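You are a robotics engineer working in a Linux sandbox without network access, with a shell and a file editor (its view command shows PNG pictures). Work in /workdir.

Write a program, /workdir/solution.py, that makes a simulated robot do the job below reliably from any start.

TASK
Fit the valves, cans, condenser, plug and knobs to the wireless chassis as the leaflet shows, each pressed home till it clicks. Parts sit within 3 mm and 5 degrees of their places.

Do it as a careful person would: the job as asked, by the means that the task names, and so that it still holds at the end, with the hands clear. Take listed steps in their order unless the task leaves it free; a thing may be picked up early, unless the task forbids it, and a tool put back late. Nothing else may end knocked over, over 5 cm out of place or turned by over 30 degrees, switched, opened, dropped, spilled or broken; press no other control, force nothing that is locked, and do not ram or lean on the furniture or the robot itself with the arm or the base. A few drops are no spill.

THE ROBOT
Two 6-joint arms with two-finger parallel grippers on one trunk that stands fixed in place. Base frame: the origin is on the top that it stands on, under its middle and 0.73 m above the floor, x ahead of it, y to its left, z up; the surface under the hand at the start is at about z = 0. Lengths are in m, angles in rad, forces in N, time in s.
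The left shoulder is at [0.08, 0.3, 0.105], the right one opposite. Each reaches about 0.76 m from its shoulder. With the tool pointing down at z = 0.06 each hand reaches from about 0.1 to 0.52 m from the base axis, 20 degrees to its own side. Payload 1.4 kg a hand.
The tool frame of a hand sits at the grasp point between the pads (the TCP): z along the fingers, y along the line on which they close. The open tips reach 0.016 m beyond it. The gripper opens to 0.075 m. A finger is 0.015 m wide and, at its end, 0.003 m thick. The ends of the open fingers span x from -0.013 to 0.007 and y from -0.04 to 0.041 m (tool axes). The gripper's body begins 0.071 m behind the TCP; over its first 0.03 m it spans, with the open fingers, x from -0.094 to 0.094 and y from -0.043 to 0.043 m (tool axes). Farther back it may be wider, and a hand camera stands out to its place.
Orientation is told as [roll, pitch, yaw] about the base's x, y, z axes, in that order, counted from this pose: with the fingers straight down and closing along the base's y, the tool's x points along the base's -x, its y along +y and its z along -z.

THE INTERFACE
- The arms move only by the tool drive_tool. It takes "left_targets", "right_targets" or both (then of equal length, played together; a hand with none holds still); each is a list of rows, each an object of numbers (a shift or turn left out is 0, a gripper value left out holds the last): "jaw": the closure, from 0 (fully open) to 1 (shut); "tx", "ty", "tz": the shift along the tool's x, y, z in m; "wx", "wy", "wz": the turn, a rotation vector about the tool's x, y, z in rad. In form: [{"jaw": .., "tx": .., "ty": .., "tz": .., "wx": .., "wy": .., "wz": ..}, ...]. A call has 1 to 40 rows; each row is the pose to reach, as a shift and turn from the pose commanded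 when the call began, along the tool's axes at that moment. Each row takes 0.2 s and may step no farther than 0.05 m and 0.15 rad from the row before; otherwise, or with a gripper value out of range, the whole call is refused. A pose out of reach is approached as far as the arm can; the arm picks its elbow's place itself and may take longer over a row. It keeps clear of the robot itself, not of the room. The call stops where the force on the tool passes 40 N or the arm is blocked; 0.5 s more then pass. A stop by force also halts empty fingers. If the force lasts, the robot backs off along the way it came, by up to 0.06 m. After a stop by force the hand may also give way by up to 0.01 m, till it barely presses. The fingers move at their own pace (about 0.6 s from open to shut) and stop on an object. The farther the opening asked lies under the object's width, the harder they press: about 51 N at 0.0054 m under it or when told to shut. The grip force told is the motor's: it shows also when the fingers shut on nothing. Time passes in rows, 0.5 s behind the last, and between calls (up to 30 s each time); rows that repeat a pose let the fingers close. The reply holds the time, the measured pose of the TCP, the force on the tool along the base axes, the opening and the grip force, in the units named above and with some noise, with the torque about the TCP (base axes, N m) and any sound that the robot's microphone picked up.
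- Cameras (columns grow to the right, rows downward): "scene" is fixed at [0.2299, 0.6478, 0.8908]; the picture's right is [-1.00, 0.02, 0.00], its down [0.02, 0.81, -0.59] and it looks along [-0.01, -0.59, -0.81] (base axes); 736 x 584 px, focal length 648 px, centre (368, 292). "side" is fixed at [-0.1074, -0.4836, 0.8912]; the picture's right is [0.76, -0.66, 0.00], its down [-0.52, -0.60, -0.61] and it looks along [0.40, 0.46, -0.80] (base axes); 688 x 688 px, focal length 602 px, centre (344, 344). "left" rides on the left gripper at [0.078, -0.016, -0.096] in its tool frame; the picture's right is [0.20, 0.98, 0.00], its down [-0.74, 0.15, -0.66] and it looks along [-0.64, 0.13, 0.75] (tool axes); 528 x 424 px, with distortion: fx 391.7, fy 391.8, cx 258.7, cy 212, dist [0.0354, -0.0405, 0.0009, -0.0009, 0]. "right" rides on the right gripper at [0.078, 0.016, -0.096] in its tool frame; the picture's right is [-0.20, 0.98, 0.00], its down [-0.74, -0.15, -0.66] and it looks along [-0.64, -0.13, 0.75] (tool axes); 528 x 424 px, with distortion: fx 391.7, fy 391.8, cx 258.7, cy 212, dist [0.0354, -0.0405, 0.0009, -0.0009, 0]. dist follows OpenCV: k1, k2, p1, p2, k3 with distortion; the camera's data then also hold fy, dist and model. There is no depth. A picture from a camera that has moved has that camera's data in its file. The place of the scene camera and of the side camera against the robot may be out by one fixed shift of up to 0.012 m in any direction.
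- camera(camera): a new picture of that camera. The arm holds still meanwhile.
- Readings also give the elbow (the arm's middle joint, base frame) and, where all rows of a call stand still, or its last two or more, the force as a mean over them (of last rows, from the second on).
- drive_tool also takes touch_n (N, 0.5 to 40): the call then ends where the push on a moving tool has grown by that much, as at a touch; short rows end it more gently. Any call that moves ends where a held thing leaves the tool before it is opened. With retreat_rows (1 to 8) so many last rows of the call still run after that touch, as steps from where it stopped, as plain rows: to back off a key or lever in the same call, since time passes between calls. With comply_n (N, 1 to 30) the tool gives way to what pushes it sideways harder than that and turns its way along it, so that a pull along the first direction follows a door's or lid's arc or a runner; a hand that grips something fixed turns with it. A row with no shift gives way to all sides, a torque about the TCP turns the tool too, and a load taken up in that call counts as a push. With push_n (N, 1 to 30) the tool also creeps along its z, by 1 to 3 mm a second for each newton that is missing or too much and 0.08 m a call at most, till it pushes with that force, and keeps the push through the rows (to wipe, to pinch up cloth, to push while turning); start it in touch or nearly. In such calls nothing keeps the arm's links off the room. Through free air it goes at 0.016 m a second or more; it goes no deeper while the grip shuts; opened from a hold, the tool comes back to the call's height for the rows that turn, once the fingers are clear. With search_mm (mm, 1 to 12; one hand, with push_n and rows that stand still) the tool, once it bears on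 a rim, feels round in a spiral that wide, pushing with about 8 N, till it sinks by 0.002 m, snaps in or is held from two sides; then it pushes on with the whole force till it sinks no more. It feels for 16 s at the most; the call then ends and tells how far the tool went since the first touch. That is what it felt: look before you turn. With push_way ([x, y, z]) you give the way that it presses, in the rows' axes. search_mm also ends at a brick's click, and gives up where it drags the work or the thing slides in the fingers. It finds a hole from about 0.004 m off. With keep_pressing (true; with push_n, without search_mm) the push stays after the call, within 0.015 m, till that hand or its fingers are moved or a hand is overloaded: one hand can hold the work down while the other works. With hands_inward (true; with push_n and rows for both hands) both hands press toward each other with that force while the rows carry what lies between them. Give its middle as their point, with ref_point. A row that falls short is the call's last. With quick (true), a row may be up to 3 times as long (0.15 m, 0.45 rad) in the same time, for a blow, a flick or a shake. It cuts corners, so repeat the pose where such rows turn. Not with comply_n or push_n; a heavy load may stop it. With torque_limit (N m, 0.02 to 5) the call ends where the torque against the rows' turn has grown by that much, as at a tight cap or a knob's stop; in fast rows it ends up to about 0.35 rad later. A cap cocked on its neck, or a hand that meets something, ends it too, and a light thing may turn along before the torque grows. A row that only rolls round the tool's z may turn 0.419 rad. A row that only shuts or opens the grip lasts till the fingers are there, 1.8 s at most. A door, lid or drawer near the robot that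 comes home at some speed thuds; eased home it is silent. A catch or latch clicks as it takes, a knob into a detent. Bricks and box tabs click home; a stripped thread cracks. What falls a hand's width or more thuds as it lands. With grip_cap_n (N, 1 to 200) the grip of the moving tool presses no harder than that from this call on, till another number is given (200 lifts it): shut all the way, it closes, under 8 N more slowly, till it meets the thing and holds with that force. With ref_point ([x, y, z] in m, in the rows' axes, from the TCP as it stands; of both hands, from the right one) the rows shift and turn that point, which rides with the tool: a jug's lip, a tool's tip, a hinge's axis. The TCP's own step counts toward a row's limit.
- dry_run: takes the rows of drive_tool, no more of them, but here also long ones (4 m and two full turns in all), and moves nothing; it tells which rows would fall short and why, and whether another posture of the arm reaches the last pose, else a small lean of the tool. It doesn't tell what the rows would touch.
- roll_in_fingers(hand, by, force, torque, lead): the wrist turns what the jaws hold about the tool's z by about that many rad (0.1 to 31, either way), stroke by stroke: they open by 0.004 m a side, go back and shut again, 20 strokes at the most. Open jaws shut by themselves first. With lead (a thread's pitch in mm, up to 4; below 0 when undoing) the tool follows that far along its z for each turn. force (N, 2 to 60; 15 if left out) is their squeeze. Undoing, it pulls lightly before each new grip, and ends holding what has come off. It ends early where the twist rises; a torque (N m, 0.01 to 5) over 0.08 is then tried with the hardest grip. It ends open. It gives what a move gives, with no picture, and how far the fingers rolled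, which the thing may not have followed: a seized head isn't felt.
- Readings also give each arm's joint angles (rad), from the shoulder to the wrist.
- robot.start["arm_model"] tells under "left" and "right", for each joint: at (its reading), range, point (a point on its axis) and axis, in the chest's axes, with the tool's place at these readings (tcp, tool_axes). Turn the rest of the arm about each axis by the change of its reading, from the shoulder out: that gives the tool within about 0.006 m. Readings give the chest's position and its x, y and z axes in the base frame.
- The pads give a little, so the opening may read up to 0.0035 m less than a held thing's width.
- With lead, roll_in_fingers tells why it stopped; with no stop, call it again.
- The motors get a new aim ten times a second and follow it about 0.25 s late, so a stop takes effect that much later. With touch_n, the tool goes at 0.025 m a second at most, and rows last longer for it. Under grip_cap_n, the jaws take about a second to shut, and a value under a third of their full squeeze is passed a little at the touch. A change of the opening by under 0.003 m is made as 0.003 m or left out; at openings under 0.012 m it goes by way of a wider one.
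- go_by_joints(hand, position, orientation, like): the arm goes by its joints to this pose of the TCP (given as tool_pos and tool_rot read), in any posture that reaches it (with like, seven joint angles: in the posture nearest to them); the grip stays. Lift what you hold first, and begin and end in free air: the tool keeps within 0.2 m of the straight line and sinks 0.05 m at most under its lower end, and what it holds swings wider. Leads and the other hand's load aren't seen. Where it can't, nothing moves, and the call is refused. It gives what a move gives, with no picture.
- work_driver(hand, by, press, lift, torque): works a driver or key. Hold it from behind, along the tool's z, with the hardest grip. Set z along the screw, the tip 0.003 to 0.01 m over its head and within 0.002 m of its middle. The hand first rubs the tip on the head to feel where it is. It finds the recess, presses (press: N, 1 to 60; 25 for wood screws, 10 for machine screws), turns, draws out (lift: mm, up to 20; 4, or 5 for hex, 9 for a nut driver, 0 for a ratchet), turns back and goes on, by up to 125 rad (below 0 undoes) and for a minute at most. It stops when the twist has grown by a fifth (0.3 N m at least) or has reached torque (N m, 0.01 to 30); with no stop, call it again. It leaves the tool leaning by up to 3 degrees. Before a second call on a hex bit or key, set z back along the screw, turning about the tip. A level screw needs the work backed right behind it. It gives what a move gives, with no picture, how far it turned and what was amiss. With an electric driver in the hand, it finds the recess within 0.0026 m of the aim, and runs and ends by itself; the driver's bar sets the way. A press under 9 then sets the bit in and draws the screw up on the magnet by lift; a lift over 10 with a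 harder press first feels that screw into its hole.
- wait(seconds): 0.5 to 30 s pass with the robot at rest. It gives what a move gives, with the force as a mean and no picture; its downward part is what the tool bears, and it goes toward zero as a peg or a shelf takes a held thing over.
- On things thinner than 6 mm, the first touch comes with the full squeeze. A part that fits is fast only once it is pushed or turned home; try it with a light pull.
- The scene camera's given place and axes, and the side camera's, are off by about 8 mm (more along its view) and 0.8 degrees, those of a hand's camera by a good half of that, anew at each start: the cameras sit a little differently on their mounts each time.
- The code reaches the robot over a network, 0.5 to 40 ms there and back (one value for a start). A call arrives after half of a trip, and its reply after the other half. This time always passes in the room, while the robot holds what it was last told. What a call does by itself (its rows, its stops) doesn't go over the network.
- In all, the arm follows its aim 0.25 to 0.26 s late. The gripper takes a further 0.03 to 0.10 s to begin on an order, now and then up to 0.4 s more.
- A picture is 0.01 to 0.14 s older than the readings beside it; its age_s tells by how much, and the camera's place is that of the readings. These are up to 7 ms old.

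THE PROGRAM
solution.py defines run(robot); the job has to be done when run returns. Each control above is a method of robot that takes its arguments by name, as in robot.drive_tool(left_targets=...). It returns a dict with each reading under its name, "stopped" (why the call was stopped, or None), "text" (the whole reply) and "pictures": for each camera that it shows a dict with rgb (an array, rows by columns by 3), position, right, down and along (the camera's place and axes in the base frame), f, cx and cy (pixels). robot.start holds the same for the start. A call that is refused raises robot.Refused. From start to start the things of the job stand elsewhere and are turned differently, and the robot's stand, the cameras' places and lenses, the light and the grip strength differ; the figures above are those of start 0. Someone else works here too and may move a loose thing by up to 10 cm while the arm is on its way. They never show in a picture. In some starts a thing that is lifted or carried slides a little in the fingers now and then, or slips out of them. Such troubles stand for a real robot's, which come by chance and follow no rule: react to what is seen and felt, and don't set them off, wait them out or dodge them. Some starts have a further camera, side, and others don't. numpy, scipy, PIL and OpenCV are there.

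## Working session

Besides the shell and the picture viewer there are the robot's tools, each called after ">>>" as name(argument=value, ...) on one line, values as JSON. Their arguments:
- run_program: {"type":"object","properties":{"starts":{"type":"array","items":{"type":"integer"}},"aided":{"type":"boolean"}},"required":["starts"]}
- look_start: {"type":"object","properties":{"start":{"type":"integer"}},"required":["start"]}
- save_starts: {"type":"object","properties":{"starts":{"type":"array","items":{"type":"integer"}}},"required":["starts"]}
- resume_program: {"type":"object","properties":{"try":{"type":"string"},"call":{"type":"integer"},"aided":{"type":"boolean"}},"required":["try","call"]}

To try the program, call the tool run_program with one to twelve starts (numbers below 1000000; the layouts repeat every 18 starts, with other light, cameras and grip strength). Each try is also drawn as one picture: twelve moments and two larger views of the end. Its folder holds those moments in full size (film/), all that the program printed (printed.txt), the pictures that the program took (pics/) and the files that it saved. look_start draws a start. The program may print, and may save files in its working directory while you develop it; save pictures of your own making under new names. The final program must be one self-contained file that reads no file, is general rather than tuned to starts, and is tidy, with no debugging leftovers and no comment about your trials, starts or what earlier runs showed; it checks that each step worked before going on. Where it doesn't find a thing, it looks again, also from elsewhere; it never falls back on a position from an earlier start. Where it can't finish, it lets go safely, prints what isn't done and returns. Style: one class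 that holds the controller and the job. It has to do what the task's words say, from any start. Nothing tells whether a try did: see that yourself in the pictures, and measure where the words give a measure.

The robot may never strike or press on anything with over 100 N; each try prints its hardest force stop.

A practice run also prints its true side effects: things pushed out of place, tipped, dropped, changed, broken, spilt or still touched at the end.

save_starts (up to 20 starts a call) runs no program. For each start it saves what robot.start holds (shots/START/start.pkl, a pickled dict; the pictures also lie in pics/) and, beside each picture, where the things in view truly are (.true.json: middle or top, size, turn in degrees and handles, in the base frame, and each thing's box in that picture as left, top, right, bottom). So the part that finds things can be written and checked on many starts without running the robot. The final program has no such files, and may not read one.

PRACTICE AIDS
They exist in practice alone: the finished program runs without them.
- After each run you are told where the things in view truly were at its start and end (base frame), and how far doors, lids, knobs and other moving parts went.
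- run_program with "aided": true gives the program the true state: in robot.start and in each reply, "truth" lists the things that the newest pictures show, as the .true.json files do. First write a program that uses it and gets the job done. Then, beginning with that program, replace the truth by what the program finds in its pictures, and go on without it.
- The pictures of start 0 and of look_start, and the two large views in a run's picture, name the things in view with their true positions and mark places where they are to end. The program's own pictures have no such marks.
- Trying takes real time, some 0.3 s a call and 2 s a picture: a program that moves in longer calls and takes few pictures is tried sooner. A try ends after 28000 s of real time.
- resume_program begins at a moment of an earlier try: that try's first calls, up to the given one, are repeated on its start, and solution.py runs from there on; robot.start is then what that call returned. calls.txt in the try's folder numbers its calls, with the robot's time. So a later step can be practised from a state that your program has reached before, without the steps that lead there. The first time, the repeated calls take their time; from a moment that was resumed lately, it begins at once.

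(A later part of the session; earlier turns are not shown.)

```bash
cd /workdir && cat src/f_job.py; cat lab/j1.py; cat lab/dev.py
```

```text
    # ---- Handling parts ----

    def opening_for(self, hand, part, tool, width):
        """As wide an opening as there is room for beside a part, on the way to a grip or from it."""
        stand_offs, other = np.arange(0.002, 0.0095, 0.001), OTHER[hand]
        path = tool @ shift(z=-np.arange(0, 0.05, 0.006))
        fingers = place_balls(path[:, None], finger_balls(width + 2 * stand_offs, FINE_MARKS))
        to_other = gap_to_gripper(place_balls(inverse(self.tool(other)), fingers), np.array(self.arms[other].opening), 0)
        gaps = np.minimum(self.gap_to_things(fingers, self.things(but=[part])), to_other).min(0)
        return min(width + 2 * stand_offs[gaps > np.minimum(gaps[0], stand_offs) - 0.0005].max(), FULL_OPENING)

    def take(self, hand, part, tool, width):
        """Brings the open hand to a grip, looking at the part on the way, and closes it."""
        arm, grip, seen = self.arms[hand], inverse(part.pose) @ tool, part.pose
        self.set_jaws(hand, self.opening_for(hand, part, tool, width))
        self.approach(hand, tool @ shift(z=-APPROACH), [-tool[:3, 2], UP])
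        for back in (0.032, 0.01):
            view = self.look(hand)
            spread = (0.0025, 0.0025, 0.0025, 0.05, 0.05, 1e-4 if part.shape.round else 0.05)
            seen = self.see_part(view, part, seen, seen @ shift(z=part.shape.length / 2), spread, SEEN)
            if self.tell_ends(part, [view], seen):
                raise Trouble("the can is the other way round")
            self.settle(hand, seen @ grip @ shift(z=-back - 0.022), 0.002)
            self.slide(hand, seen @ grip @ shift(z=-back))
            self.settle(hand, seen @ grip @ shift(z=-back), 0.0012, free=back > 0.02)
        self.slide(hand, seen @ grip, 0.004)
        self.settle(hand, seen @ grip, 0.0012, 2, free=False)
        miss = to_vector(inverse(seen @ grip) @ self.tool(hand))
        if miss[2] < -0.005:
            raise Trouble(f"the fingers didn't get round the {part.name}")
        self.set_jaws(hand, 0)
        if not -0.007 < arm.opening - width < 0.004:
            raise Trouble(f"the grip on the {part.name} is wrong")
        if part.hand:
            self.arms[part.hand].part = None
        part.hand, arm.part, arm.grip = hand, part, grip @ from_vector(miss * (1, 0, 1, 0, 1, 0))
        self.note(self.reply)

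    def let_go(self, hand, part):
        arm = self.arms[hand]
        if part.hand == hand:
            part.hand = arm.part = None
        self.set_jaws(hand, self.opening_for(hand, part, self.tool(hand), arm.opening + 0.0015))

    def check_grip(self, hand, view=None, depth=SEEN):
        """Sees how the part sits in the fingers. Tells how far it is from where it was thought to be."""
        arm, view = self.arms[hand], view or self.look(hand)
        part, tool = arm.part, self.tool(hand)
        seen = self.see_part(view, part, part.pose, tool, (0.003, 0.001, 0.003, 0.02, 0.1, 0.02), depth)
        slid = norm(place(seen, part_balls(part.shape)[:, :3]) - place(part.pose, part_balls(part.shape)[:, :3])).max()
        part.pose, arm.grip = seen, inverse(seen) @ tool
        if self.tell_ends(part, [view], seen):
            raise Trouble("the can is the other way round")
        return slid

    def pick(self, part, plan):
        if not np.isfinite(plan.cost):
            raise Trouble(f"there is no way to grip the {part.name}")
        self.park(OTHER[plan.hand])
        part.tried.append((plan.hand, plan.tool))
        self.take(plan.hand, part, plan.tool, plan.width)
        self.slide(plan.hand, shift(z=LIFT) @ self.tool(plan.hand))
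        self.back_out(plan.hand)
        self.check_grip(plan.hand)

    def pass_on(self, part, passing):
        """Gives a part to the other hand, unless it has slid on the way."""
        giver, taker = part.hand, OTHER[part.hand]
        self.park(taker)
        self.travel(giver, self.joints_for(giver, passing.pose @ self.arms[giver].grip)[0])
        if self.check_grip(giver) < 0.003:
            self.take(taker, part, part.pose @ passing.second, passing.width)
            self.let_go(giver, part)
            self.slide(giver, self.tool(giver) @ shift(z=-APPROACH))
            self.back_out(giver)
            self.park(giver)
            self.check_grip(taker)

    def set_aside(self, part, count=8000):
        """Stands or lays the held part on a free patch of the table."""
        hand, arm, shape = part.hand, self.arms[part.hand], part.shape
        middles = self.random.uniform((0.13, -0.44, 0.005), (0.48, 0.44, 0.005), (count, 3))
        poses = shift(*middles.T) @ turn("z", self.random.uniform(0, 2 * np.pi, count))
        poses = poses @ self.random.choice(stances_of(shape), count) @ self.random.choice(spins_of(shape, 24), count)
        poses = shift(z=-place(poses, part_balls(shape)[:, :3])[..., 2].min(-1)) @ poses
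        things, rise = self.things(), np.round(poses[:, 2, 2])
        free = [gap_to(each.shape.bounds, place(inverse(each.pose), middles)) for each in [*things, *self.stands.values(), self.pole]]
        free = np.min(free + [self.gap_to_clutter(np.c_[middles, np.zeros(count)][:, None])], 0)
        costs = 3 * tightness(free - np.maximum(shape.length / 2 * (rise == 0), 0.02), 0.04, 0.005) + 1 - rise
        costs += 6 * ((rise != 0) & (not shape.round) | (rise < 0) & ("valve" in part.name))
        paths = shift(z=[0, 0.006, 0.02, LIFT]) @ (poses @ arm.grip)[:, None]
        best = self.path_costs(hand, paths, np.full(count, arm.opening), things, costs, 1)
        if not np.isfinite(best.costs[0]):
            raise Trouble(f"there is no room to put the {part.name} down")
        self.park(OTHER[hand])
        pose = poses[best.index[0]]
        self.approach(hand, shift(z=0.025) @ pose @ arm.grip, [UP])
        self.check_grip(hand)
        self.slide(hand, shift(z=0.005) @ pose @ arm.grip)
        self.lower(hand, pose, 0.003, -0.006)
        self.let_go(hand, part)
        part.pose = pose
        self.back_out(hand)

    # ---- Putting parts in ----

    def see_seat(self, hand, seat, depth):
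        """Where the hand's camera shows a seat; it also checks the grip."""
        view = self.look(hand)
        self.check_grip(hand, view, depth)
        return self.see_chassis(view) @ seat, view

    def lower(self, hand, goal, start, end):
        """Lowers the held part over a pose in short steps between two heights, till it rests on something."""
        arm = self.arms[hand]
        self.settle(hand, shift(z=start) @ goal @ arm.grip, 0.0006, 5)
        for height in np.arange(start - 0.003, end, -0.003):
            self.nudge(hand, self.steps_to(hand, shift(z=height) @ goal @ arm.grip))
            if (inverse(goal) @ arm.part.pose)[2, 3] > height + 0.004:
                break

    def feel_rim(self, hand, seat, step):
        """Rests the held part on the rim of its place, whose height then tells how far it is from the camera.

        Tells whether the part stayed on that rim.
        """
        arm, part = self.arms[hand], self.arms[hand].part
        goal, view = self.see_seat(hand, seat, SEEN)
        aside = unit(np.cross(UP, goal[:3, 3] - view.camera[:3, 3]))
        spots = shift(*np.outer(aside, (0.005, -0.005))) @ goal
        fingers = place_balls(shift(z=step.rim) @ spots @ arm.grip, finger_balls(arm.opening, FINE_MARKS))
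        spot = spots[self.gap_to_things(fingers, self.things()).argmax()]
        self.lower(hand, spot, step.rim + 0.005, step.rim - 0.008)
        self.nudge(hand, force=TOUCH)
        goal, view = self.see_seat(hand, seat, SEEN)
        stayed, ray = abs((part.pose - goal)[:3, 3] @ aside) > 0.003, unit(part.pose[:3, 3] - view.camera[:3, 3])
        for _ in range(2 * stayed):
            farther = (step.rim - (inverse(goal) @ part.pose)[2, 3]) / (ray @ goal[:3, 2])
            part.pose = shift(*np.clip(farther, -0.007, 0.007) * ray) @ part.pose
            self.check_grip(hand, view, FELT)
        self.nudge(hand)
        self.slide(hand, shift(z=step.rim + 0.006) @ goal @ arm.grip, 0.004)
        return stayed

    def see_seated(self, view, part, goal, height):
        """How a part stands against its seat, given that its foot is over that seat's middle at about this height."""
        guess = goal @ shift(z=height) @ along((inverse(goal) @ part.pose)[:3, 2])
        spread = (0.0004, 0.0004, 0.0015, 0.04, 0.04, 1e-4 if part.shape.round else 0.04)
        return inverse(goal) @ self.see_part(view, part, guess, guess, spread, GUESSED)

    def set_upright(self, hand, seat, step):
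        """Sets the held part upright about its foot. Tells whether that foot seems to be in its place."""
        for last in (False, False, False, True):
            goal, view = self.see_seat(hand, seat, FELT)
            part = self.arms[hand].part
            miss = (inverse(goal) @ part.pose)[:3, 3]
            if miss[2] > step.rest or norm(miss[:2]) > 0.004:
                return False
            stance = self.see_seated(view, part, goal, miss[2])
            if last or norm(stance[:2, 2]) < 0.025:
                return True
            foot = goal @ origin_of(stance)
            tool = foot @ inverse(along(stance[:3, 2])) @ inverse(foot) @ self.tool(hand)
            for _ in range(2):
                self.nudge(hand, self.steps_to(hand, tool), TOUCH)

    def force_till_heard(self, hand, forces):
        """Presses the held part down, or pulls it, harder and harder till it clicks or pops. That jerk may stop the arm."""
        clicks = self.clicks
        try:
            for force in forces:
                if self.clicks == clicks:
                    self.nudge(hand, force=force)
            self.nudge(hand)
        except Trouble:
            if self.clicks == clicks:
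                raise

    def line_up(self, hand, seat, step):
        """Brings the held part over its seat. Tells how well its distance from the camera is then known."""
        arm = self.arms[hand]
        for height in sorted({step.clear + 0.008, step.rim + 0.008}, reverse=True):
            goal, _ = self.see_seat(hand, seat, SEEN)
            above = max((inverse(goal) @ arm.part.pose)[2, 3], height)
            self.settle(hand, shift(z=above) @ goal @ arm.grip, 0.0015, 3)
            self.slide(hand, shift(z=height) @ goal @ arm.grip)
            self.settle(hand, shift(z=height) @ goal @ arm.grip, 0.001, 3)
        return FELT if step.flat and self.feel_rim(hand, seat, step) else SEEN

    def press_home(self, hand, seat, step, goal):
        """Lowers the held part toward that pose and, if it enters its place, presses it till it clicks."""
        part, clicks = self.arms[hand].part, self.clicks
        self.lower(hand, goal, step.rim + 0.003, -0.002)
        self.nudge(hand, force=TOUCH)
        if self.set_upright(hand, seat, step) and self.clicks == clicks:
            self.force_till_heard(hand, PRESSES)
        if self.clicks > clicks:
            view = self.look(hand)
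            stance = self.see_seated(view, part, self.see_chassis(view) @ seat, 0)
            if norm(stance[:2, 2]) > CROOKED:
                self.force_till_heard(hand, PULLS)

    def put_in(self, part, step, tool):
        """Lines the held part up with its seat and presses it home. One that misses or sits crooked is put in anew."""
        hand, arm, clicks = part.hand, self.arms[part.hand], self.clicks
        seat = inverse(self.chassis.pose) @ tool @ inverse(arm.grip)
        part.tried.append((hand, tool))
        self.park(OTHER[hand])
        self.travel(hand, self.joints_for(hand, self.way_out(hand, shift(z=step.clear + 0.015) @ tool, [UP]))[0])
        depth = self.line_up(hand, seat, step)
        for offset in (0, 0, 0, 0.0017, -0.0017, 0):
            goal, view = self.see_seat(hand, seat, depth)
            away = unit((goal[:3, 3] - view.camera[:3, 3]) * (1, 1, 0))
            try:
                self.press_home(hand, seat, step, shift(*offset * away) @ goal)
            except Trouble:
                if self.clicks <= clicks:
                    raise
            if self.clicks > clicks:
                self.leave(hand, part, step)
                return
            self.nudge(hand)
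            self.slide(hand, shift(z=step.rim + 0.006) @ goal @ arm.grip, 0.004)
        raise Trouble(f"the {part.name} didn't click")

    def leave(self, hand, part, step):
        """Lets go of a part that is home, and counts it to the chassis from now on."""
        try:
            self.let_go(hand, part)
        finally:
            self.chassis.shape = with_part(self.chassis.shape, part.shape, step.seat)
            self.parts = [other for other in self.parts if other is not part]
            self.undone = [other for other in self.undone if other is not step]
        self.back_out(hand)

    # ---- The job ----

    def in_the_way(self, part):
        """The loose part that most hinders the fingers at this one, if any does much."""
        def cost(but):
            return min(self.pick_costs(hand, part, grips_of(part.name), but).costs.min() for hand in SIDES)

        near = [other for other in self.things(but=[part, *self.fixtures.values()])
                if norm(other.pose[:3, 3] - part.pose[:3, 3]) < 0.15]
        costs = [cost([]) - 2] + [cost([other]) for other in near]
        return [None, *near][np.argmin(costs)]

    def work_on(self, step):
        """One try at a step of the leaflet."""
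        part = min((part for part in self.parts if part.name == step.name),
                   key=lambda part: (not part.hand, part.pose is None, len(part.tried)))
        if self.chassis_doubted:
            self.find_chassis_again(OTHER[part.hand or "right"])
        for other in self.parts:
            if other.hand and other is not part:
                self.set_aside(other)
        if not part.hand:
            if part.pose is not None:
                self.inspect(part)
            if part.pose is None:
                self.seek(part)
                return
            plan = self.plan(part, step)
            other = plan.cost > ASIDE_COST and self.in_the_way(part)
            if other:
                self.pick(other, self.plan(other))
                return
            self.pick(part, plan)
        for _ in range(4):
            plan = self.plan(part, step)
            if plan.put is not None:
                self.put_in(part, step, plan.put)
                return
            if not plan.passing:
                break
            self.pass_on(part, plan.passing)
        self.set_aside(part)

    def recover(self):
        """Notes what has been dropped, and draws both hands out into free air."""
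        self.note(self.robot.wait(seconds=1))
        for hand, arm in sorted(self.arms.items(), key=lambda each: bool(each[1].part)):
            self.reset_aim(hand)
            if arm.part and arm.opening < 0.004:
                self.lose(arm.part)
            if not arm.part and self.reply[hand + "_finger_force"] > 5:
                self.set_jaws(hand, arm.opening + 0.01)
            self.back_out(hand)

    def attempt(self, work, *arguments):
        try:
            work(*arguments)
        except (Trouble, self.robot.Refused) as trouble:
            print(f"Trouble: {trouble}.")
            if work != self.recover:
                self.attempt(self.recover)

    def wake(self):
        for hand in SIDES:
            self.reset_aim(hand)
            self.slide(hand, shift(-0.03, 0, 0.06) @ self.tool(hand) @ turn("y", -0.25), 0.02)

    def do_job(self):
        self.attempt(self.wake)
        for _ in range(3):
            if self.clutter is None:
                self.attempt(self.survey_table)
        for step in 2 * STEPS if self.clutter is not None else ():
            for _ in range(10):
                if any(step is other for other in self.undone):
                    self.attempt(self.work_on, step)
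        for part in self.parts:
            if part.hand:
                self.attempt(self.set_aside, part)
        for hand in SIDES:
            self.attempt(self.park, hand)
        print("Not fitted: " + ", ".join(step.name for step in self.undone) if self.undone else "All parts are fitted.")


def _sl(g): return (round(np.degrees(np.arctan2(-g[2, 0], -g[2, 2]))), round(1000 * g[2, 3]))
def _v(p): 
    v = to_vector(p); return '[%s mm | %s deg]' % (' '.join('%.1f' % x for x in 1000 * v[:3]), ' '.join('%.1f' % x for x in np.degrees(v[3:])))
class Job(Dev):
    depth = 0
    def say(self, *a): log('%6.1f %5.0f' % (self.reply['time_s'], time.time() - self.t0), 'c%d' % len(self.LOG), ' ' * self.depth, *a)
    def __init__(self, robot):
        self.t0 = time.time(); super().__init__(robot)
    def true_of(self, name, at):
        key = name.split()[0] if 'valve' in name or 'knob' in name else name
        c = [t for t in self.truth or [] if key in t['name'] and name.split()[-1] in t['name'] and 'board' not in t['name']]
        return min(c, key=lambda t: norm(np.subtract(t['centre'], at))) if c else None
    def look(self, hand):
        v = super().look(hand); return v
    def see_part(self, view, part, pose, pivot, spread, depth):
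        self.seen = Record(pose=pose, rating=-1, count=0)
        try: seen = super().see_part(view, part, pose, pivot, spread, depth)
        finally:
            b = self.seen; m = shift(z=part.shape.length / 2); t = self.true_of(part.name, (b.pose @ m)[:3, 3])
            self.VIEWS[view.index].setdefault('seen', []).append((part.name, pose, b.pose))
            self.say('see v%d %s rating %.2f n %d moved' % (view.index, part.name, b.rating, b.count), _v(inverse(pivot) @ b.pose @ inverse(pose) @ pivot), 'tilt %.1f' % np.degrees(np.arccos(b.pose[2, 2])),
                     t and ('T', np.round(1000 * ((b.pose @ m)[:3, 3] - t['centre'])).astype(int).tolist(), t.get('tilt')))
        return seen
    def see_chassis(self, view):
        p = super().see_chassis(view); self.VIEWS[view.index]['chassis'] = p
        self.say('chassis off', _v(inverse(self.chassis.pose) @ p)); return p
    def see_seat(self, hand, seat, depth):
        goal, view = super().see_seat(hand, seat, depth); self.say('part against seat', _v(inverse(goal) @ self.arms[hand].part.pose), self.true_seat(self.arms[hand].part)); return goal, view
    def settle(self, hand, tool, *a, **k):
        arm = self.arms[hand]; point = inverse(arm.grip) if arm.part else np.eye(4); self.settling = True
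        n = len(self.LOG); before = _v(inverse(tool @ point) @ self.tool(hand) @ point)
        try: super().settle(hand, tool, *a, **k)
        finally: self.settling = False
        self.say('settle', before, '->', _v(inverse(tool @ point) @ self.tool(hand) @ point), len(self.LOG) - n)
    def nudge(self, hand, steps=np.zeros(6), force=0.0):
        before = self.tool(hand); r = super().nudge(hand, steps, force); arm = self.arms[hand]
        if not getattr(self, 'settling', 0): self.say('nudge F', force, ''.join('-0+'[int(x) + 1] for x in np.sign(steps)), 'went', np.round(1000 * (self.tool(hand) - before)[:3, 3], 1), arm.part and 'z %.1f' % (1000 * arm.part.pose[2, 3]), self.reply[hand + '_force'])
        return r
    def see_seated(self, view, part, goal, height):
        r = super().see_seated(view, part, goal, height); self.say('STANCE', part.name, 'held' if part.hand else 'free', _v(r), 'tilt %.1f' % np.degrees(np.arccos(r[2, 2])), self.true_seat(part)); return r
    def let_go(self, hand, part):
        super().let_go(hand, part)
        if self.leaving:
            self.look(hand); self.say('FINAL', part.name, self.true_seat(part))
    leaving = False
    def leave(self, *a):
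        self.leaving = True
        try: super().leave(*a)
        finally: self.leaving = False
    def true_seat(self, part):
        ch = [t for t in self.robot.start.get('truth') or [] if 'chassis' in t['name']]; ch = [t for t in self.truth or [] if 'chassis' in t['name']] or ch
        t = self.true_of(part.name, (part.pose @ shift(z=part.shape.length / 2))[:3, 3])
        if not ch or not t: return ''
        at = place(inverse(shift(*ch[0]['centre'][:2]) @ turn('z', np.radians(ch[0]['yaw']))), np.array([t['centre']]))[0]
        st = min(STEPS, key=lambda s: norm(s.seat[:2, 3] - at[:2]))
        return 'TRUE', np.round(1000 * (at - st.seat[:3, 3] - (0, 0, part.shape.length / 2)), 1).tolist(), t.get('tilt'), t['foot_top_z'][0], round((t['yaw'] - ch[0]['yaw']) % 360)
    def set_jaws(self, hand, opening):
        super().set_jaws(hand, opening); self.say('jaws', hand, '%.1f -> %.1f' % (1000 * opening, 1000 * self.arms[hand].opening), self.reply[hand + '_finger_force'])
    def plan(self, part, step=None):
        P = super().plan(part, step); g = inverse(part.pose) @ P.tool
        self.say('plan', part.name, P.hand, 'put' if P.put is not None else 'pass' if P.passing else 'ASIDE', 'cost %.1f' % P.cost, _sl(g), 'w %.1f' % (1000 * P.width), P.passing and _sl(P.passing.second)); return P
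    def fit_part(self, *a, **k):
        self.fitted = super().fit_part(*a, **k); return self.fitted
    def accept(self, part, found, views):
        old = part.pose; super().accept(part, found, views); m = shift(z=part.shape.length / 2)
        self.say('accept', part.name, 'rating %.2f' % found.rating, (part.pose @ m)[:3, 3], 'tilt %.0f' % np.degrees(np.arccos(part.pose[2, 2])), 'votes %.1f' % part.votes, '' if old is None else 'moved %.1f' % (1000 * norm((part.pose @ m - old @ m)[:3, 3])))
    def lose(self, part):
        self.say('LOSE', part.name, part.hand); super().lose(part)
    def attempt(self, work, *arguments):
        def logged(*a):
            try: work(*a)
            except Exception as e:
                self.say('TROUBLE', repr(e), ' < '.join('%s:%d' % (f.name, f.lineno) for f in traceback.extract_tb(e.__traceback__)[::-1] if f.name not in ('traced', 'logged')))
                self.troubles = getattr(self, 'troubles', 0) + 1
                if self.troubles > MOST_TROUBLES: raise SystemError('enough')
                raise
        if work == self.recover:
            try: logged()
            except (Trouble, self.robot.Refused): pass
        else: super().attempt(logged, *arguments)
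        self.save()
def _trace(name):
    def traced(self, *a, **k):
        self.say(name.upper(), *[x if isinstance(x, str) else x.name for x in a if isinstance(x, str) or hasattr(x, 'name')]); self.depth += 1
        try: return getattr(super(Job, self), name)(*a, **k)
        finally: self.depth -= 1
    setattr(Job, name, traced)
for _n in 'work_on survey_table learn_arm find_parts inspect seek pick take pass_on set_aside put_in feel_rim lower set_upright force_till_heard recover back_out find_chassis_again in_the_way'.split():
    if hasattr(Assembler, _n): _trace(_n)
MOST_TROUBLES = 16
ORDER = {}
def run(robot):
    J = Job(robot)
    import os
    n = int(os.getcwd().split('start')[-1].split('_')[0])
    if n in ORDER: STEPS[:] = [STEPS[k] for k in ORDER[n]]; J.undone = list(STEPS)
    try: J.do_job()
    except SystemError: print('gave up')
    except Exception: log(traceback.format_exc()); print(traceback.format_exc()[-600:])
    finally: J.say('END', [s.name for s in J.undone], {h: a.friction.round(2).tolist() for h, a in J.arms.items()}); J.save()


import builtins, pickle, time, traceback, copy
np.set_printoptions(precision=4, suppress=True, linewidth=220)
_out = open('out.txt', 'w')
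def log(*a): builtins.print(*a, file=_out, flush=True)
ALL_STEPS = list(STEPS)
class Dev(Assembler):
    def __init__(self, robot):
        self.LOG, self.VIEWS, self.truth = [], [], robot.start.get('truth')
        super().__init__(robot)
    def note(self, reply):
        super().note(reply)
        self.LOG.append(({h: (a.aim, a.joints) for h, a in self.arms.items()}, {k: v for k, v in reply.items() if k not in ('pictures', 'text', 'arm_model')}))
        if reply['stopped'] or 'out of reach' in reply['text']: log('  !!', reply['time_s'], [l for l in reply['text'].split('\n') if 'stop' in l or 'reach' in l])
        if reply.get('heard'): log('  heard', reply['time_s'], reply['heard'])
    def look(self, hand):
        robot = self.robot; got = {}
        class Spy:
            def camera(_, **kw):
                got.update(robot.camera(**kw)); return got
        self.robot = Spy()
        try: view = super().look(hand)
        finally: self.robot = robot
        self.truth = got.get('truth'); view.index = len(self.VIEWS)
        self.VIEWS.append(dict(hand=hand, postures=view.postures, picture={k: v for k, v in got['pictures'][hand].items() if k != 'rgb'}, truth=self.truth, time=self.reply['time_s'],
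                               errors={h: a.errors for h, a in self.arms.items()}, grips={h: (a.part.name, a.grip) for h, a in self.arms.items() if a.part},
                               done=[k for k, s in enumerate(ALL_STEPS) if not any(s is u for u in self.undone) and any(s is u for u in STEPS)], fixtures={k: f.pose for k, f in self.fixtures.items()}, parts=[(p.name, p.pose, p.hand) for p in self.parts]))
        return view
    def save(self):
        pickle.dump(dict(log=self.LOG, views=self.VIEWS, errors={h: a.errors for h, a in self.arms.items()}, mounts={h: a.mount for h, a in self.arms.items()},
                         fixtures={k: f.pose for k, f in self.fixtures.items()}, sightings=[vars(s) for s in self.sightings], truth=self.robot.start.get('truth'),
                         extra=getattr(self, 'extra', None)), open('log.pkl', 'wb'))
```

```bash
cd /workdir && cat src/d_scene.py
```

```text
    # ---- Looking ----

    def look(self, hand):
        picture = self.robot.camera(camera=hand)["pictures"][hand]
        self.note_pose(hand, camera_pose(picture) @ inverse(self.arms[hand].mount))
        return self.view_of(hand, picture, {name: (arm.joints + arm.lag, arm.opening) for name, arm in self.arms.items()})

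    def view_of(self, hand, picture, postures):
        """The first few pictures of a camera also tell its colour cast."""
        lens, tone = straighten(picture)
        height, width = np.array(tone.shape[:2]) // COARSE
        shades = shade_of(tone[:height * COARSE, :width * COARSE].reshape(height, COARSE, width, COARSE, 3).mean((1, 3)))
        odds = self.arms[hand].cast_odds
        if len(odds) < 6:
            odds.append(colour_odds(np.float32(shades[2:height // 2:9, 4::9].reshape(-1, 3) - CASTS[:, None])).max(-1).sum(-1))
        likeness = likeness_of(shades - CASTS[sum(odds).argmax()])
        return self.locate(Record(hand=hand, lens=lens, tone=tone, likeness=likeness, postures=postures))

    def locate(self, view):
        """Gives a view its camera's pose and the depth of the robot in it, by the latest calibration."""
        view.camera, solids = self.camera(view.hand, view.postures[view.hand][0]), []
        for hand, (joints, opening) in view.postures.items():
            balls = self.arm_balls(hand, joints, palm_balls(hand))
            solids += solids_of(finger_pieces(opening), self.frames(hand, joints)[3])
            solids += ball_solids(np.vstack(balls[:2] if hand == view.hand else balls))
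            solids += solids_of(ARM_FOOT.pieces, self.stands[hand].pose)
        height, width = view.likeness.shape[:2]
        depth = first_hit(view.camera[:3, 3], rays_of(view, *grid(np.arange(height), np.arange(width))), solids)[0]
        view.depth = cv2.erode(np.float32(depth).reshape(height, width), np.ones((3, 3)), borderType=cv2.BORDER_REPLICATE)
        view.depth[int(0.88 * height):] = 0   # the lowest rows show the gripper's own body
        return view

    def survey(self, hand, spots, count, distances=(0.22, 0.34), lowest=0.8, hiding=()):
        """Yields views that together show the spots from several sides, none looking flatter than lowest."""
        self.park(OTHER[hand])
        arm, tries = self.arms[hand], 12000
        heading, roll = self.random.uniform(-np.pi, np.pi, (2, tries))
        aimed = shift(*spots[self.random.integers(len(spots), size=tries)].T) @ turn("z", heading)
        aimed = aimed @ turn("y", np.pi / 2 + self.random.uniform(lowest, np.pi / 2, tries)) @ turn("z", roll)
        cameras = aimed @ shift(z=-self.random.uniform(*distances, tries)) @ turn("x", -0.17)
        joints, margin = self.joints_for(hand, cameras @ inverse(arm.mount))
        chosen = np.flatnonzero((margin > 0.08) & (np.abs(joints[:, 4]) < 1.2))[:500]
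        chosen = chosen[self.free_room(hand, joints[chosen]) > 1.25 * BERTH] if len(chosen) else chosen
        joints, local = joints[chosen], place(inverse(cameras[chosen]), spots)
        across, down = np.moveaxis(local[..., :2] / np.maximum(local[..., 2:], 0.01), -1, 0)
        shown = (np.abs(across) < 0.58) & (down > -0.46) & (down < np.where(np.abs(across) < 0.14, 0.3, -0.06))
        eyes, solids = cameras[chosen, :3, 3], solids_in(hiding)
        shown &= np.array([first_hit(spot, eyes - spot, solids)[0] > 1 for spot in spots]).T
        worth = shown * np.minimum(distances[0] / norm(local), 1)
        rays, fresh, novel = unit(spots - eyes[:, None]), np.ones(worth.shape), np.ones(len(joints))
        while count and novel.any():
            gain = (worth * fresh).sum(1) * novel * np.exp(-0.25 * np.abs(joints - arm.joints) @ JOINT_REACH)
            best = np.argmax(gain + 1e-9 * novel)
            novel *= 1 - np.exp(-(norm(joints - joints[best]) / 0.9) ** 2)
            route = self.route(hand, joints[best])
            if route is not None:
                self.follow(hand, route)
                fresh *= 1 - worth[best] * (0.4 + 0.6 * np.exp(-(norm(rays - rays[best]) / 0.4) ** 2))
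                count -= 1
                yield self.look(hand)

    # ---- Calibration on the chassis and the boards ----

    def fit_fixture(self, view, fixture, reach=0):
        """Where one view shows a fixture, seeking it that many pixels off, or None."""
        if fixture.pose is None or len(outline(view, fixture.shape, fixture.pose)[0]) < 100:
            return None
        guess = Record(shape=fixture.shape, pose=slide_onto(view, fixture, reach) if reach else fixture.pose)
        found = fit([view], guess, view.camera @ SIGHTING_POINT, np.repeat((0.01, 0.04) if reach else (0.004, 0.015), 3),
                    (5, 4, 3, 2, 1.5), (0.0004, 0.002),
                    self.things(but=[fixture]) + [part for part in self.parts if part.hand])
        return found if found.match > 0.75 and found.count > 80 else None

    def sight(self, view, fixture, reach=0):
        """Keeps where the camera was against a fixture, if the view shows it."""
        found = self.fit_fixture(view, fixture, reach)
        if found:
            self.sightings.append(Record(hand=view.hand, name=fixture.name, joints=view.postures[view.hand][0],
                                         seen=inverse(found.pose) @ view.camera @ SIGHTING_POINT,
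                                         weight=np.linalg.cholesky(found.information + 1e-3 * np.eye(6)).T))
        return found is not None

    def calibrate(self):
        """Finds the arms' errors and the fixtures' places that best explain all sightings."""
        names = list(dict.fromkeys(each.name for each in self.sightings))
        poses, groups = np.array([self.fixtures[name].pose for name in names]), []
        for index, hand in enumerate(SIDES):
            rows = [(names.index(each.name), each.joints, each.seen, each.weight) for each in self.sightings if each.hand == hand]
            groups += [(hand, slice(18 * index, 18 * index + 18), *map(np.array, zip(*rows)))] if rows else []

        def moved(values):
            x, y, heading = values[36:].reshape(-1, 3).T
            return poses @ shift(x, y) @ turn("z", heading)

        def misfits(values):
            result = [values[:36] / np.tile(ERROR_SPREAD, 2), values[36:] / 0.1]
            for hand, errors, which, joints, seen, weight in groups:
                miss = inverse(moved(values)[which] @ seen) @ self.camera(hand, joints, values[errors]) @ SIGHTING_POINT
                result.append((weight @ to_vector(miss)[..., None]).ravel())
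            return np.concatenate(result)

        start = np.r_[self.arms["left"].errors, self.arms["right"].errors, np.zeros(3 * len(names))]
        values = least_squares(misfits, start, loss="soft_l1", f_scale=2.5, x_scale=0.01, max_nfev=30).x
        self.arms["left"].errors, self.arms["right"].errors = values[:18], values[18:36]
        for name, pose in zip(names, moved(values)):
            self.fixtures[name].pose = pose

    # ---- Finding things ----

    def find_fixture(self, fixture, views, cells):
        """Seeks a fixture that stands on the table, and notes its pose if its edges fit."""
        shape, best, slope = fixture.shape, None, LEAFLET_SLOPE * (fixture.name == "leaflet")
        x, y, heading = (self.random.uniform(*bounds, 30000) for bounds in BOUNDS[fixture.name])
        poses = shift(x, y) @ turn("z", heading) @ turn("x", slope)
        for pose in search(cells, LEAFLET_FOOT if slope else shape, poses, (0.006, 0.006, 0, 0, 0, 0.04), self.random,
                           6 if slope else 3, shape.bounds.half * CORNERS, 1):
            guess = Record(shape=shape, pose=pose)
            if len(views) == 1:
                guess.pose = slide_onto(views[0], guess, 30)
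            loose = 0.03 if len(views) == 1 else 0.005
            found = fit(views, guess, origin_of(pose), (0.01, 0.01, loose / 3, loose, loose, 0.05), (8, 6, 4, 3, 2, 1.5),
                        others=self.things(but=[fixture]))
            if found.count > 300 and (best is None or found.match > best.match):
                best = found
        if best is None or best.match < (0.6 if "board" in fixture.name else 0.85):
            return False
        fixture.pose = best.pose if slope else on_table(best.pose)
        return True

    def fit_part(self, views, shape, pose, others, blurs=(6, 4, 3, 2, 1.3), spread=(0.005, 0.15), most=10):
        """Fits a resting part in the nearest views that show it, and rates the fit by its edges and colours."""
        middle = pose @ shift(z=shape.length / 2)
        depths = [(middle[:3, 3] - view.camera[:3, 3]) @ view.camera[:3, 2] for view in views]
        views = [views[k] for k in np.argsort(depths) if 0.04 < depths[k] < 0.45 and shows(views[k], middle[:3, 3])]
        if not views:
            return Record(shape=shape, pose=pose, rating=0.0, count=0)
        others = [other for other in others if gap_to(other.shape.bounds, place(inverse(other.pose), middle[:3, 3])) < 0.12]
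        spread = np.repeat(spread, 3) * (1, 1, 1, 1, 1, 1e-3 if shape.round else 1)
        found = fit(views[:most], Record(shape=shape, pose=pose), middle, spread, blurs, others=others)
        colour, around = colour_match(views[:most], found, others)
        found.rating = (0.5 * found.match + 0.25 * colour + 0.3 * min(around, 0.8)) * found.count / (found.count + 10)
        found.rating -= min(20 * max(abs(self.height_over_ground(found)) - 0.003, 0), 0.15)
        return found

    def height_over_ground(self, part):
        """How far a part floats over the table, a board or the deck; below nought if it is sunk into one."""
        corners = place(part.pose, np.vstack([each.corners for each in part.shape.pieces]))
        corners = np.vstack([corners, (corners + corners[::-1]) / 2, (corners + np.roll(corners, 32, 0)) / 2])
        grounds = [each for each in self.fixtures.values() if each.name != "leaflet" and each.pose is not None]
        return min([corners[:, 2].min()] + [gap_to(each.shape.pieces[0], place(inverse(each.pose), corners)).min()
                                            for each in grounds])

    def offers_for(self, shape, views, cells, known, count):
        """Fits of a shape at the places that have its colours, each the best of many ways to lie or stand."""
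        looks = cells.colours[..., :11, [each.colour for each in shape.pieces]].sum(-1) * (cells.seen[..., :11] > 0.8)
        odds = np.float64(looks.ravel()) ** 2 + 1e-12
        spots = np.unravel_index(self.random.choice(odds.size, 30000, p=odds / odds.sum()), looks.shape)
        stances, middle = stances_of(shape), shift(z=shape.length / 2)
        poses = shift(*(FIRST_CELL + CELL * np.transpose(spots)).T) @ self.random.choice(stances, 30000)
        poses = search(cells, shape, poses, (0.004, 0.004, 0.003, 0.1, 0.1, 0.15), self.random, 6 * count, middle[None, :3, 3], 1.6)

        def best_of(guesses, most):
            rough = [self.fit_part(views, shape, guess, known, (6, 4, 2.5), (0.005, 0.25), 4) for guess in guesses]
            return [self.fit_part(views, shape, each.pose, known) for each in sorted(rough, key=lambda each: -each.rating)[:most]]

        tried = [np.zeros(3)]
        for pose in [each.pose for each in best_of(poses, count) if each.rating > 0.6] + list(poses[:count - 2]):
            if norm(tried - (pose @ middle)[:3, 3]).min() > 0.012:
                tried.append((pose @ middle)[:3, 3])
                best = max(best_of([pose, *origin_of(pose @ middle) @ stances], 3), key=lambda each: each.rating)
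                yield self.polish(views, best, known) if best.rating > 0.65 else best

    def polish(self, views, found, others, margin=0.0):
        """A fit may have caught on an edge beside the right one, so it is tried again from poses near by."""
        middle = shift(z=found.shape.length / 2)
        steps = [np.eye(4), DOWN, shift(z=0.007), shift(z=-0.007), *turn("x", [0.4, -0.4]), *turn("y", [0.4, -0.4])]
        steps = steps[:4] if found.shape.length > 0.04 else steps
        trials = [self.fit_part(views, found.shape, found.pose @ middle @ step @ inverse(middle), others, (4, 2.5, 1.7, 1.3))
                  for step in steps]
        return max([found, *trials], key=lambda each: each.rating + margin * (each is found))

    def find_parts(self, views):
        """Seeks the lost parts anywhere that the views show. The best fit is taken first, and so on."""
        for count, least in ((2, 0.84), (4, 0.8), (6, 0.76)):
            known, lost = self.things(), [part.name for part in self.parts if part.pose is None]
            if not lost:
                return
            cells = gather(views, known)
            offers = [(name, offer) for name in dict.fromkeys(lost)
                      for offer in self.offers_for(SHAPES[name], views, cells, known, count * lost.count(name))]
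            for name, offer in sorted(offers, key=lambda each: -each[1].rating):
                wanted = [part for part in self.parts if part.name == name and part.pose is None]
                middle = place_balls(offer.pose, np.array([(*offer.shape.bounds.centre, 0)]))
                if wanted and offer.rating > least and self.gap_to_things(middle, self.things()) > 0.002:
                    self.accept(wanted[0], offer, views)

    def accept(self, part, found, views):
        """Takes a fit as the part's place, set down on what it rests on."""
        part.votes *= 0 if part.pose is None else np.sign(part.pose[:3, 2] @ found.pose[:3, 2])
        height = self.height_over_ground(found)
        part.pose, part.rating = shift(z=-height * (height < 0.003)) @ found.pose, found.rating
        self.tell_ends(part, views, part.pose)

    def lose(self, part):
        if part.hand:
            self.arms[part.hand].part = None
        part.last_seen, part.pose, part.hand = part.pose[:2, 3], None, None

    def tell_ends(self, part, views, seen):
        """Turns a can, which these views show at that pose, end for end if its dot says so. Tells whether it did."""
        if part.name == "can":
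            part.votes += sum(dot_votes(view, seen, solids_in(self.things(but=[part]))) for view in views)
        if part.votes >= 0:
            return False
        part.pose, part.votes = part.pose @ shift(z=part.shape.length) @ DOWN, -part.votes
        if part.hand:
            self.arms[part.hand].grip = inverse(part.pose) @ self.tool(part.hand)
        return True

    def map_clutter(self, views):
        """Notes how far each cell is from the heaps of cells through which nothing known shows."""
        cells = gather(views, self.things())
        filled = ndimage.binary_opening((cells.seen > 0.5) & (cells.colours[..., 0] < 0.15), np.ones((3, 3, 2)))
        filled &= np.cumsum((cells.seen > 0.5) & ~filled, axis=2) < 5
        filled[..., 12:] = False
        self.clutter = CELL * (ndimage.distance_transform_edt(~filled) - ndimage.distance_transform_edt(filled))

    # ---- Surveys ----

    def learn_arm(self, hand):
        """Calibrates an arm on the chassis, which is first sought if need be. Gives the views that it took."""
        views = []
        for view in self.survey(hand, MIDDLE_SPOTS, 10, (0.3, 0.36), 0.9):
            views.append(view)
            if self.chassis.pose is not None or self.find_fixture(self.chassis, [view], gather([view], [])):
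                if self.sight(view, self.chassis, 50):
                    self.calibrate()
            if sum(each.hand == hand for each in self.sightings) == 2:
                break
        else:
            raise Trouble("the chassis wasn't found")
        for view in self.survey(hand, place(self.chassis.pose, DECK_SPOTS), 6, (0.16, 0.28), 0.55):
            views.append(view)
            if self.sight(view, self.chassis, 24):
                self.calibrate()
        return views

    def survey_table(self):
        """Finds the chassis, the boards, the leaflet, the parts and whatever else lies about."""
        views = []
        for hand in SIDES:
            views += self.learn_arm(hand)
            views += self.survey(hand, LEAFLET_SPOTS, 2, (0.35, 0.5), 0.1)
            views += self.survey(hand, TABLE_SPOTS[SIDES[hand] * TABLE_SPOTS[:, 1] > 0.1], 9)
        for view in views:
            self.locate(view)
        for hand in ("left", "right", None):
            cells = gather(views, self.things())
            for fixture in self.fixtures.values():
                if fixture.pose is None:
                    self.find_fixture(fixture, views, cells)
            if hand is None or self.fixtures["leaflet"].pose is not None:
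                break
            views += self.survey(hand, LEAFLET_SPOTS, 3, (0.3, 0.45), 0.3)
        self.find_parts(views)
        self.sightings = []
        for view, fixture in itertools.product(views, self.fixtures.values()):
            if fixture.name != "leaflet":
                self.sight(view, fixture)
        self.calibrate()
        for view in views:
            self.locate(view)
        for part in self.parts:
            self.refit(views, [part])
        for hand in SIDES:
            if any(part.pose is None for part in self.parts):
                seen = gather(views, self.things()).seen[(*np.int32((TABLE_SPOTS - FIRST_CELL) / CELL).T,)]
                own = np.flatnonzero(SIDES[hand] * TABLE_SPOTS[:, 1] > 0)
                views += self.survey(hand, TABLE_SPOTS[own[np.argsort(seen[own])[:len(own) // 2]]], 5, lowest=0.7)
        self.find_parts(views)
        self.map_clutter(views)

    def refit(self, views, parts):
        """Fits parts anew, the first in any case and the others if these views are no worse. What is gone is lost."""
        for part in parts:
            if part.pose is not None and not part.hand:
                others = self.things(but=[part])
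                found = self.fit_part(views, part.shape, part.pose, others)
                if found.count > 80:
                    found = self.polish(views, found, others, 0.025)
                    if found.rating > (0.72 if part is parts[0] else part.rating - 0.02):
                        self.accept(part, found, views)
                    elif part is parts[0] or found.rating < 0.62:
                        self.lose(part)

    def inspect(self, part):
        """Looks at a part and its neighbours from close by."""
        middle = (part.pose @ shift(z=part.shape.length / 2))[:3, 3]
        spots = place(part.pose, np.outer((0, 0.5, 1), part.shape.length * UP)) + 0.004 * UP
        views = list(self.survey("left" if middle[1] > 0 else "right", spots, 3, (0.15, 0.22), 0.6, self.things(but=[part])))
        self.refit(views, [part] + [other for other in self.things(but=[part, *self.fixtures.values()])
                                    if norm(other.pose[:3, 3] - middle) < 0.12])

    def seek(self, part):
        """Looks for a lost part round its last place, then all over the table, keeping high meanwhile."""
        clutter, self.clutter, views = self.clutter, None, []
        try:
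            for reach in (0.13, 0.26, 2) if part.last_seen is not None else [2]:
                spots = TABLE_SPOTS[norm(TABLE_SPOTS[:, :2] - (0 if part.last_seen is None else part.last_seen)) < reach]
                for hand, side in SIDES.items():
                    own = spots[side * spots[:, 1] > 0]
                    if len(own) > len(spots) / 6:
                        views += self.survey(hand, own, 3 + len(own) // 14, lowest=0.7)
                self.refit(views, [part] + self.parts)
                self.find_parts(views)
                if part.pose is not None:
                    return
        finally:
            self.clutter = clutter
        raise Trouble(f"the {part.name} wasn't found")

    def find_chassis_again(self, hand):
        """Makes sure of the chassis's place, in case it has been moved."""
        for view in self.survey(hand, (place(self.chassis.pose, DECK_SPOTS) + MIDDLE_SPOTS.mean(0)) / 2, 6, (0.3, 0.36), 0.9):
            if self.fit_fixture(view, self.chassis) or self.find_fixture(self.chassis, [view], gather([view], [])):
                self.see_chassis(view)
                self.chassis_doubted = False
                return

    def see_chassis(self, view):
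        """Where a view shows the chassis, which is noted if it has shifted."""
        found = self.fit_fixture(view, self.chassis) or self.fit_fixture(view, self.chassis, 30)
        if not found:
            held = solids_in([part for part in self.parts if part.hand])
            self.chassis_doubted = len(outline(view, self.chassis.shape, self.chassis.pose, held)[0]) > 200
            if self.chassis_doubted:
                raise Trouble("the chassis isn't where it was")
            return self.chassis.pose
        if norm(place(found.pose, DECK_SPOTS) - place(self.chassis.pose, DECK_SPOTS)).mean() > 0.005:
            self.chassis.pose = on_table(found.pose)
        return found.pose

    def see_part(self, view, part, pose, pivot, spread, depth):
        """Where one view shows a part that is about at this pose.

        It may stray from there about the pivot's axes by the spread, but only by depth along the line of sight.
        A part that is mostly hidden is taken to be there.
        """
        others, best, ray = self.things(but=[part]), None, unit(pivot[:3, 3] - view.camera[:3, 3])
        if len(outline(view, part.shape, pose, solids_in(others))[0]) < 0.45 * len(outline(view, part.shape, pose)[0]):
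            return pose
        steps = np.vstack([np.zeros(6), 2 * np.diag(spread), -2 * np.diag(spread)])
        steps[:, :3] -= np.outer(steps[:, :3] @ (ray @ pivot[:3, :3]), ray @ pivot[:3, :3])
        steps = steps[np.r_[True, np.tile(np.array(spread) > np.repeat((0.0015, 0.04), 3), 2)]]
        for step, blurs in [(np.zeros(6), (2.5, 2, 1.7, 1.3))] + [(step, (7, 5, 3.5, 2.5, 1.7, 1.3)) for step in steps]:
            guess = Record(shape=part.shape, pose=pivot @ from_vector(step) @ inverse(pivot) @ pose)
            found = fit([view], guess, pivot, spread, blurs, (0.0002, 0.001), others, ray / depth)
            found.rating = 0.7 * found.match + 0.3 * colour_match([view], found, others)[0]
            if best is None or found.rating > best.rating + 0.02:
                best = found
            if best.rating > 0.93:
                break
        self.seen = best
        if best.rating < 0.55:
            raise Trouble(f"the {part.name} isn't where it was")
        return best.pose
```

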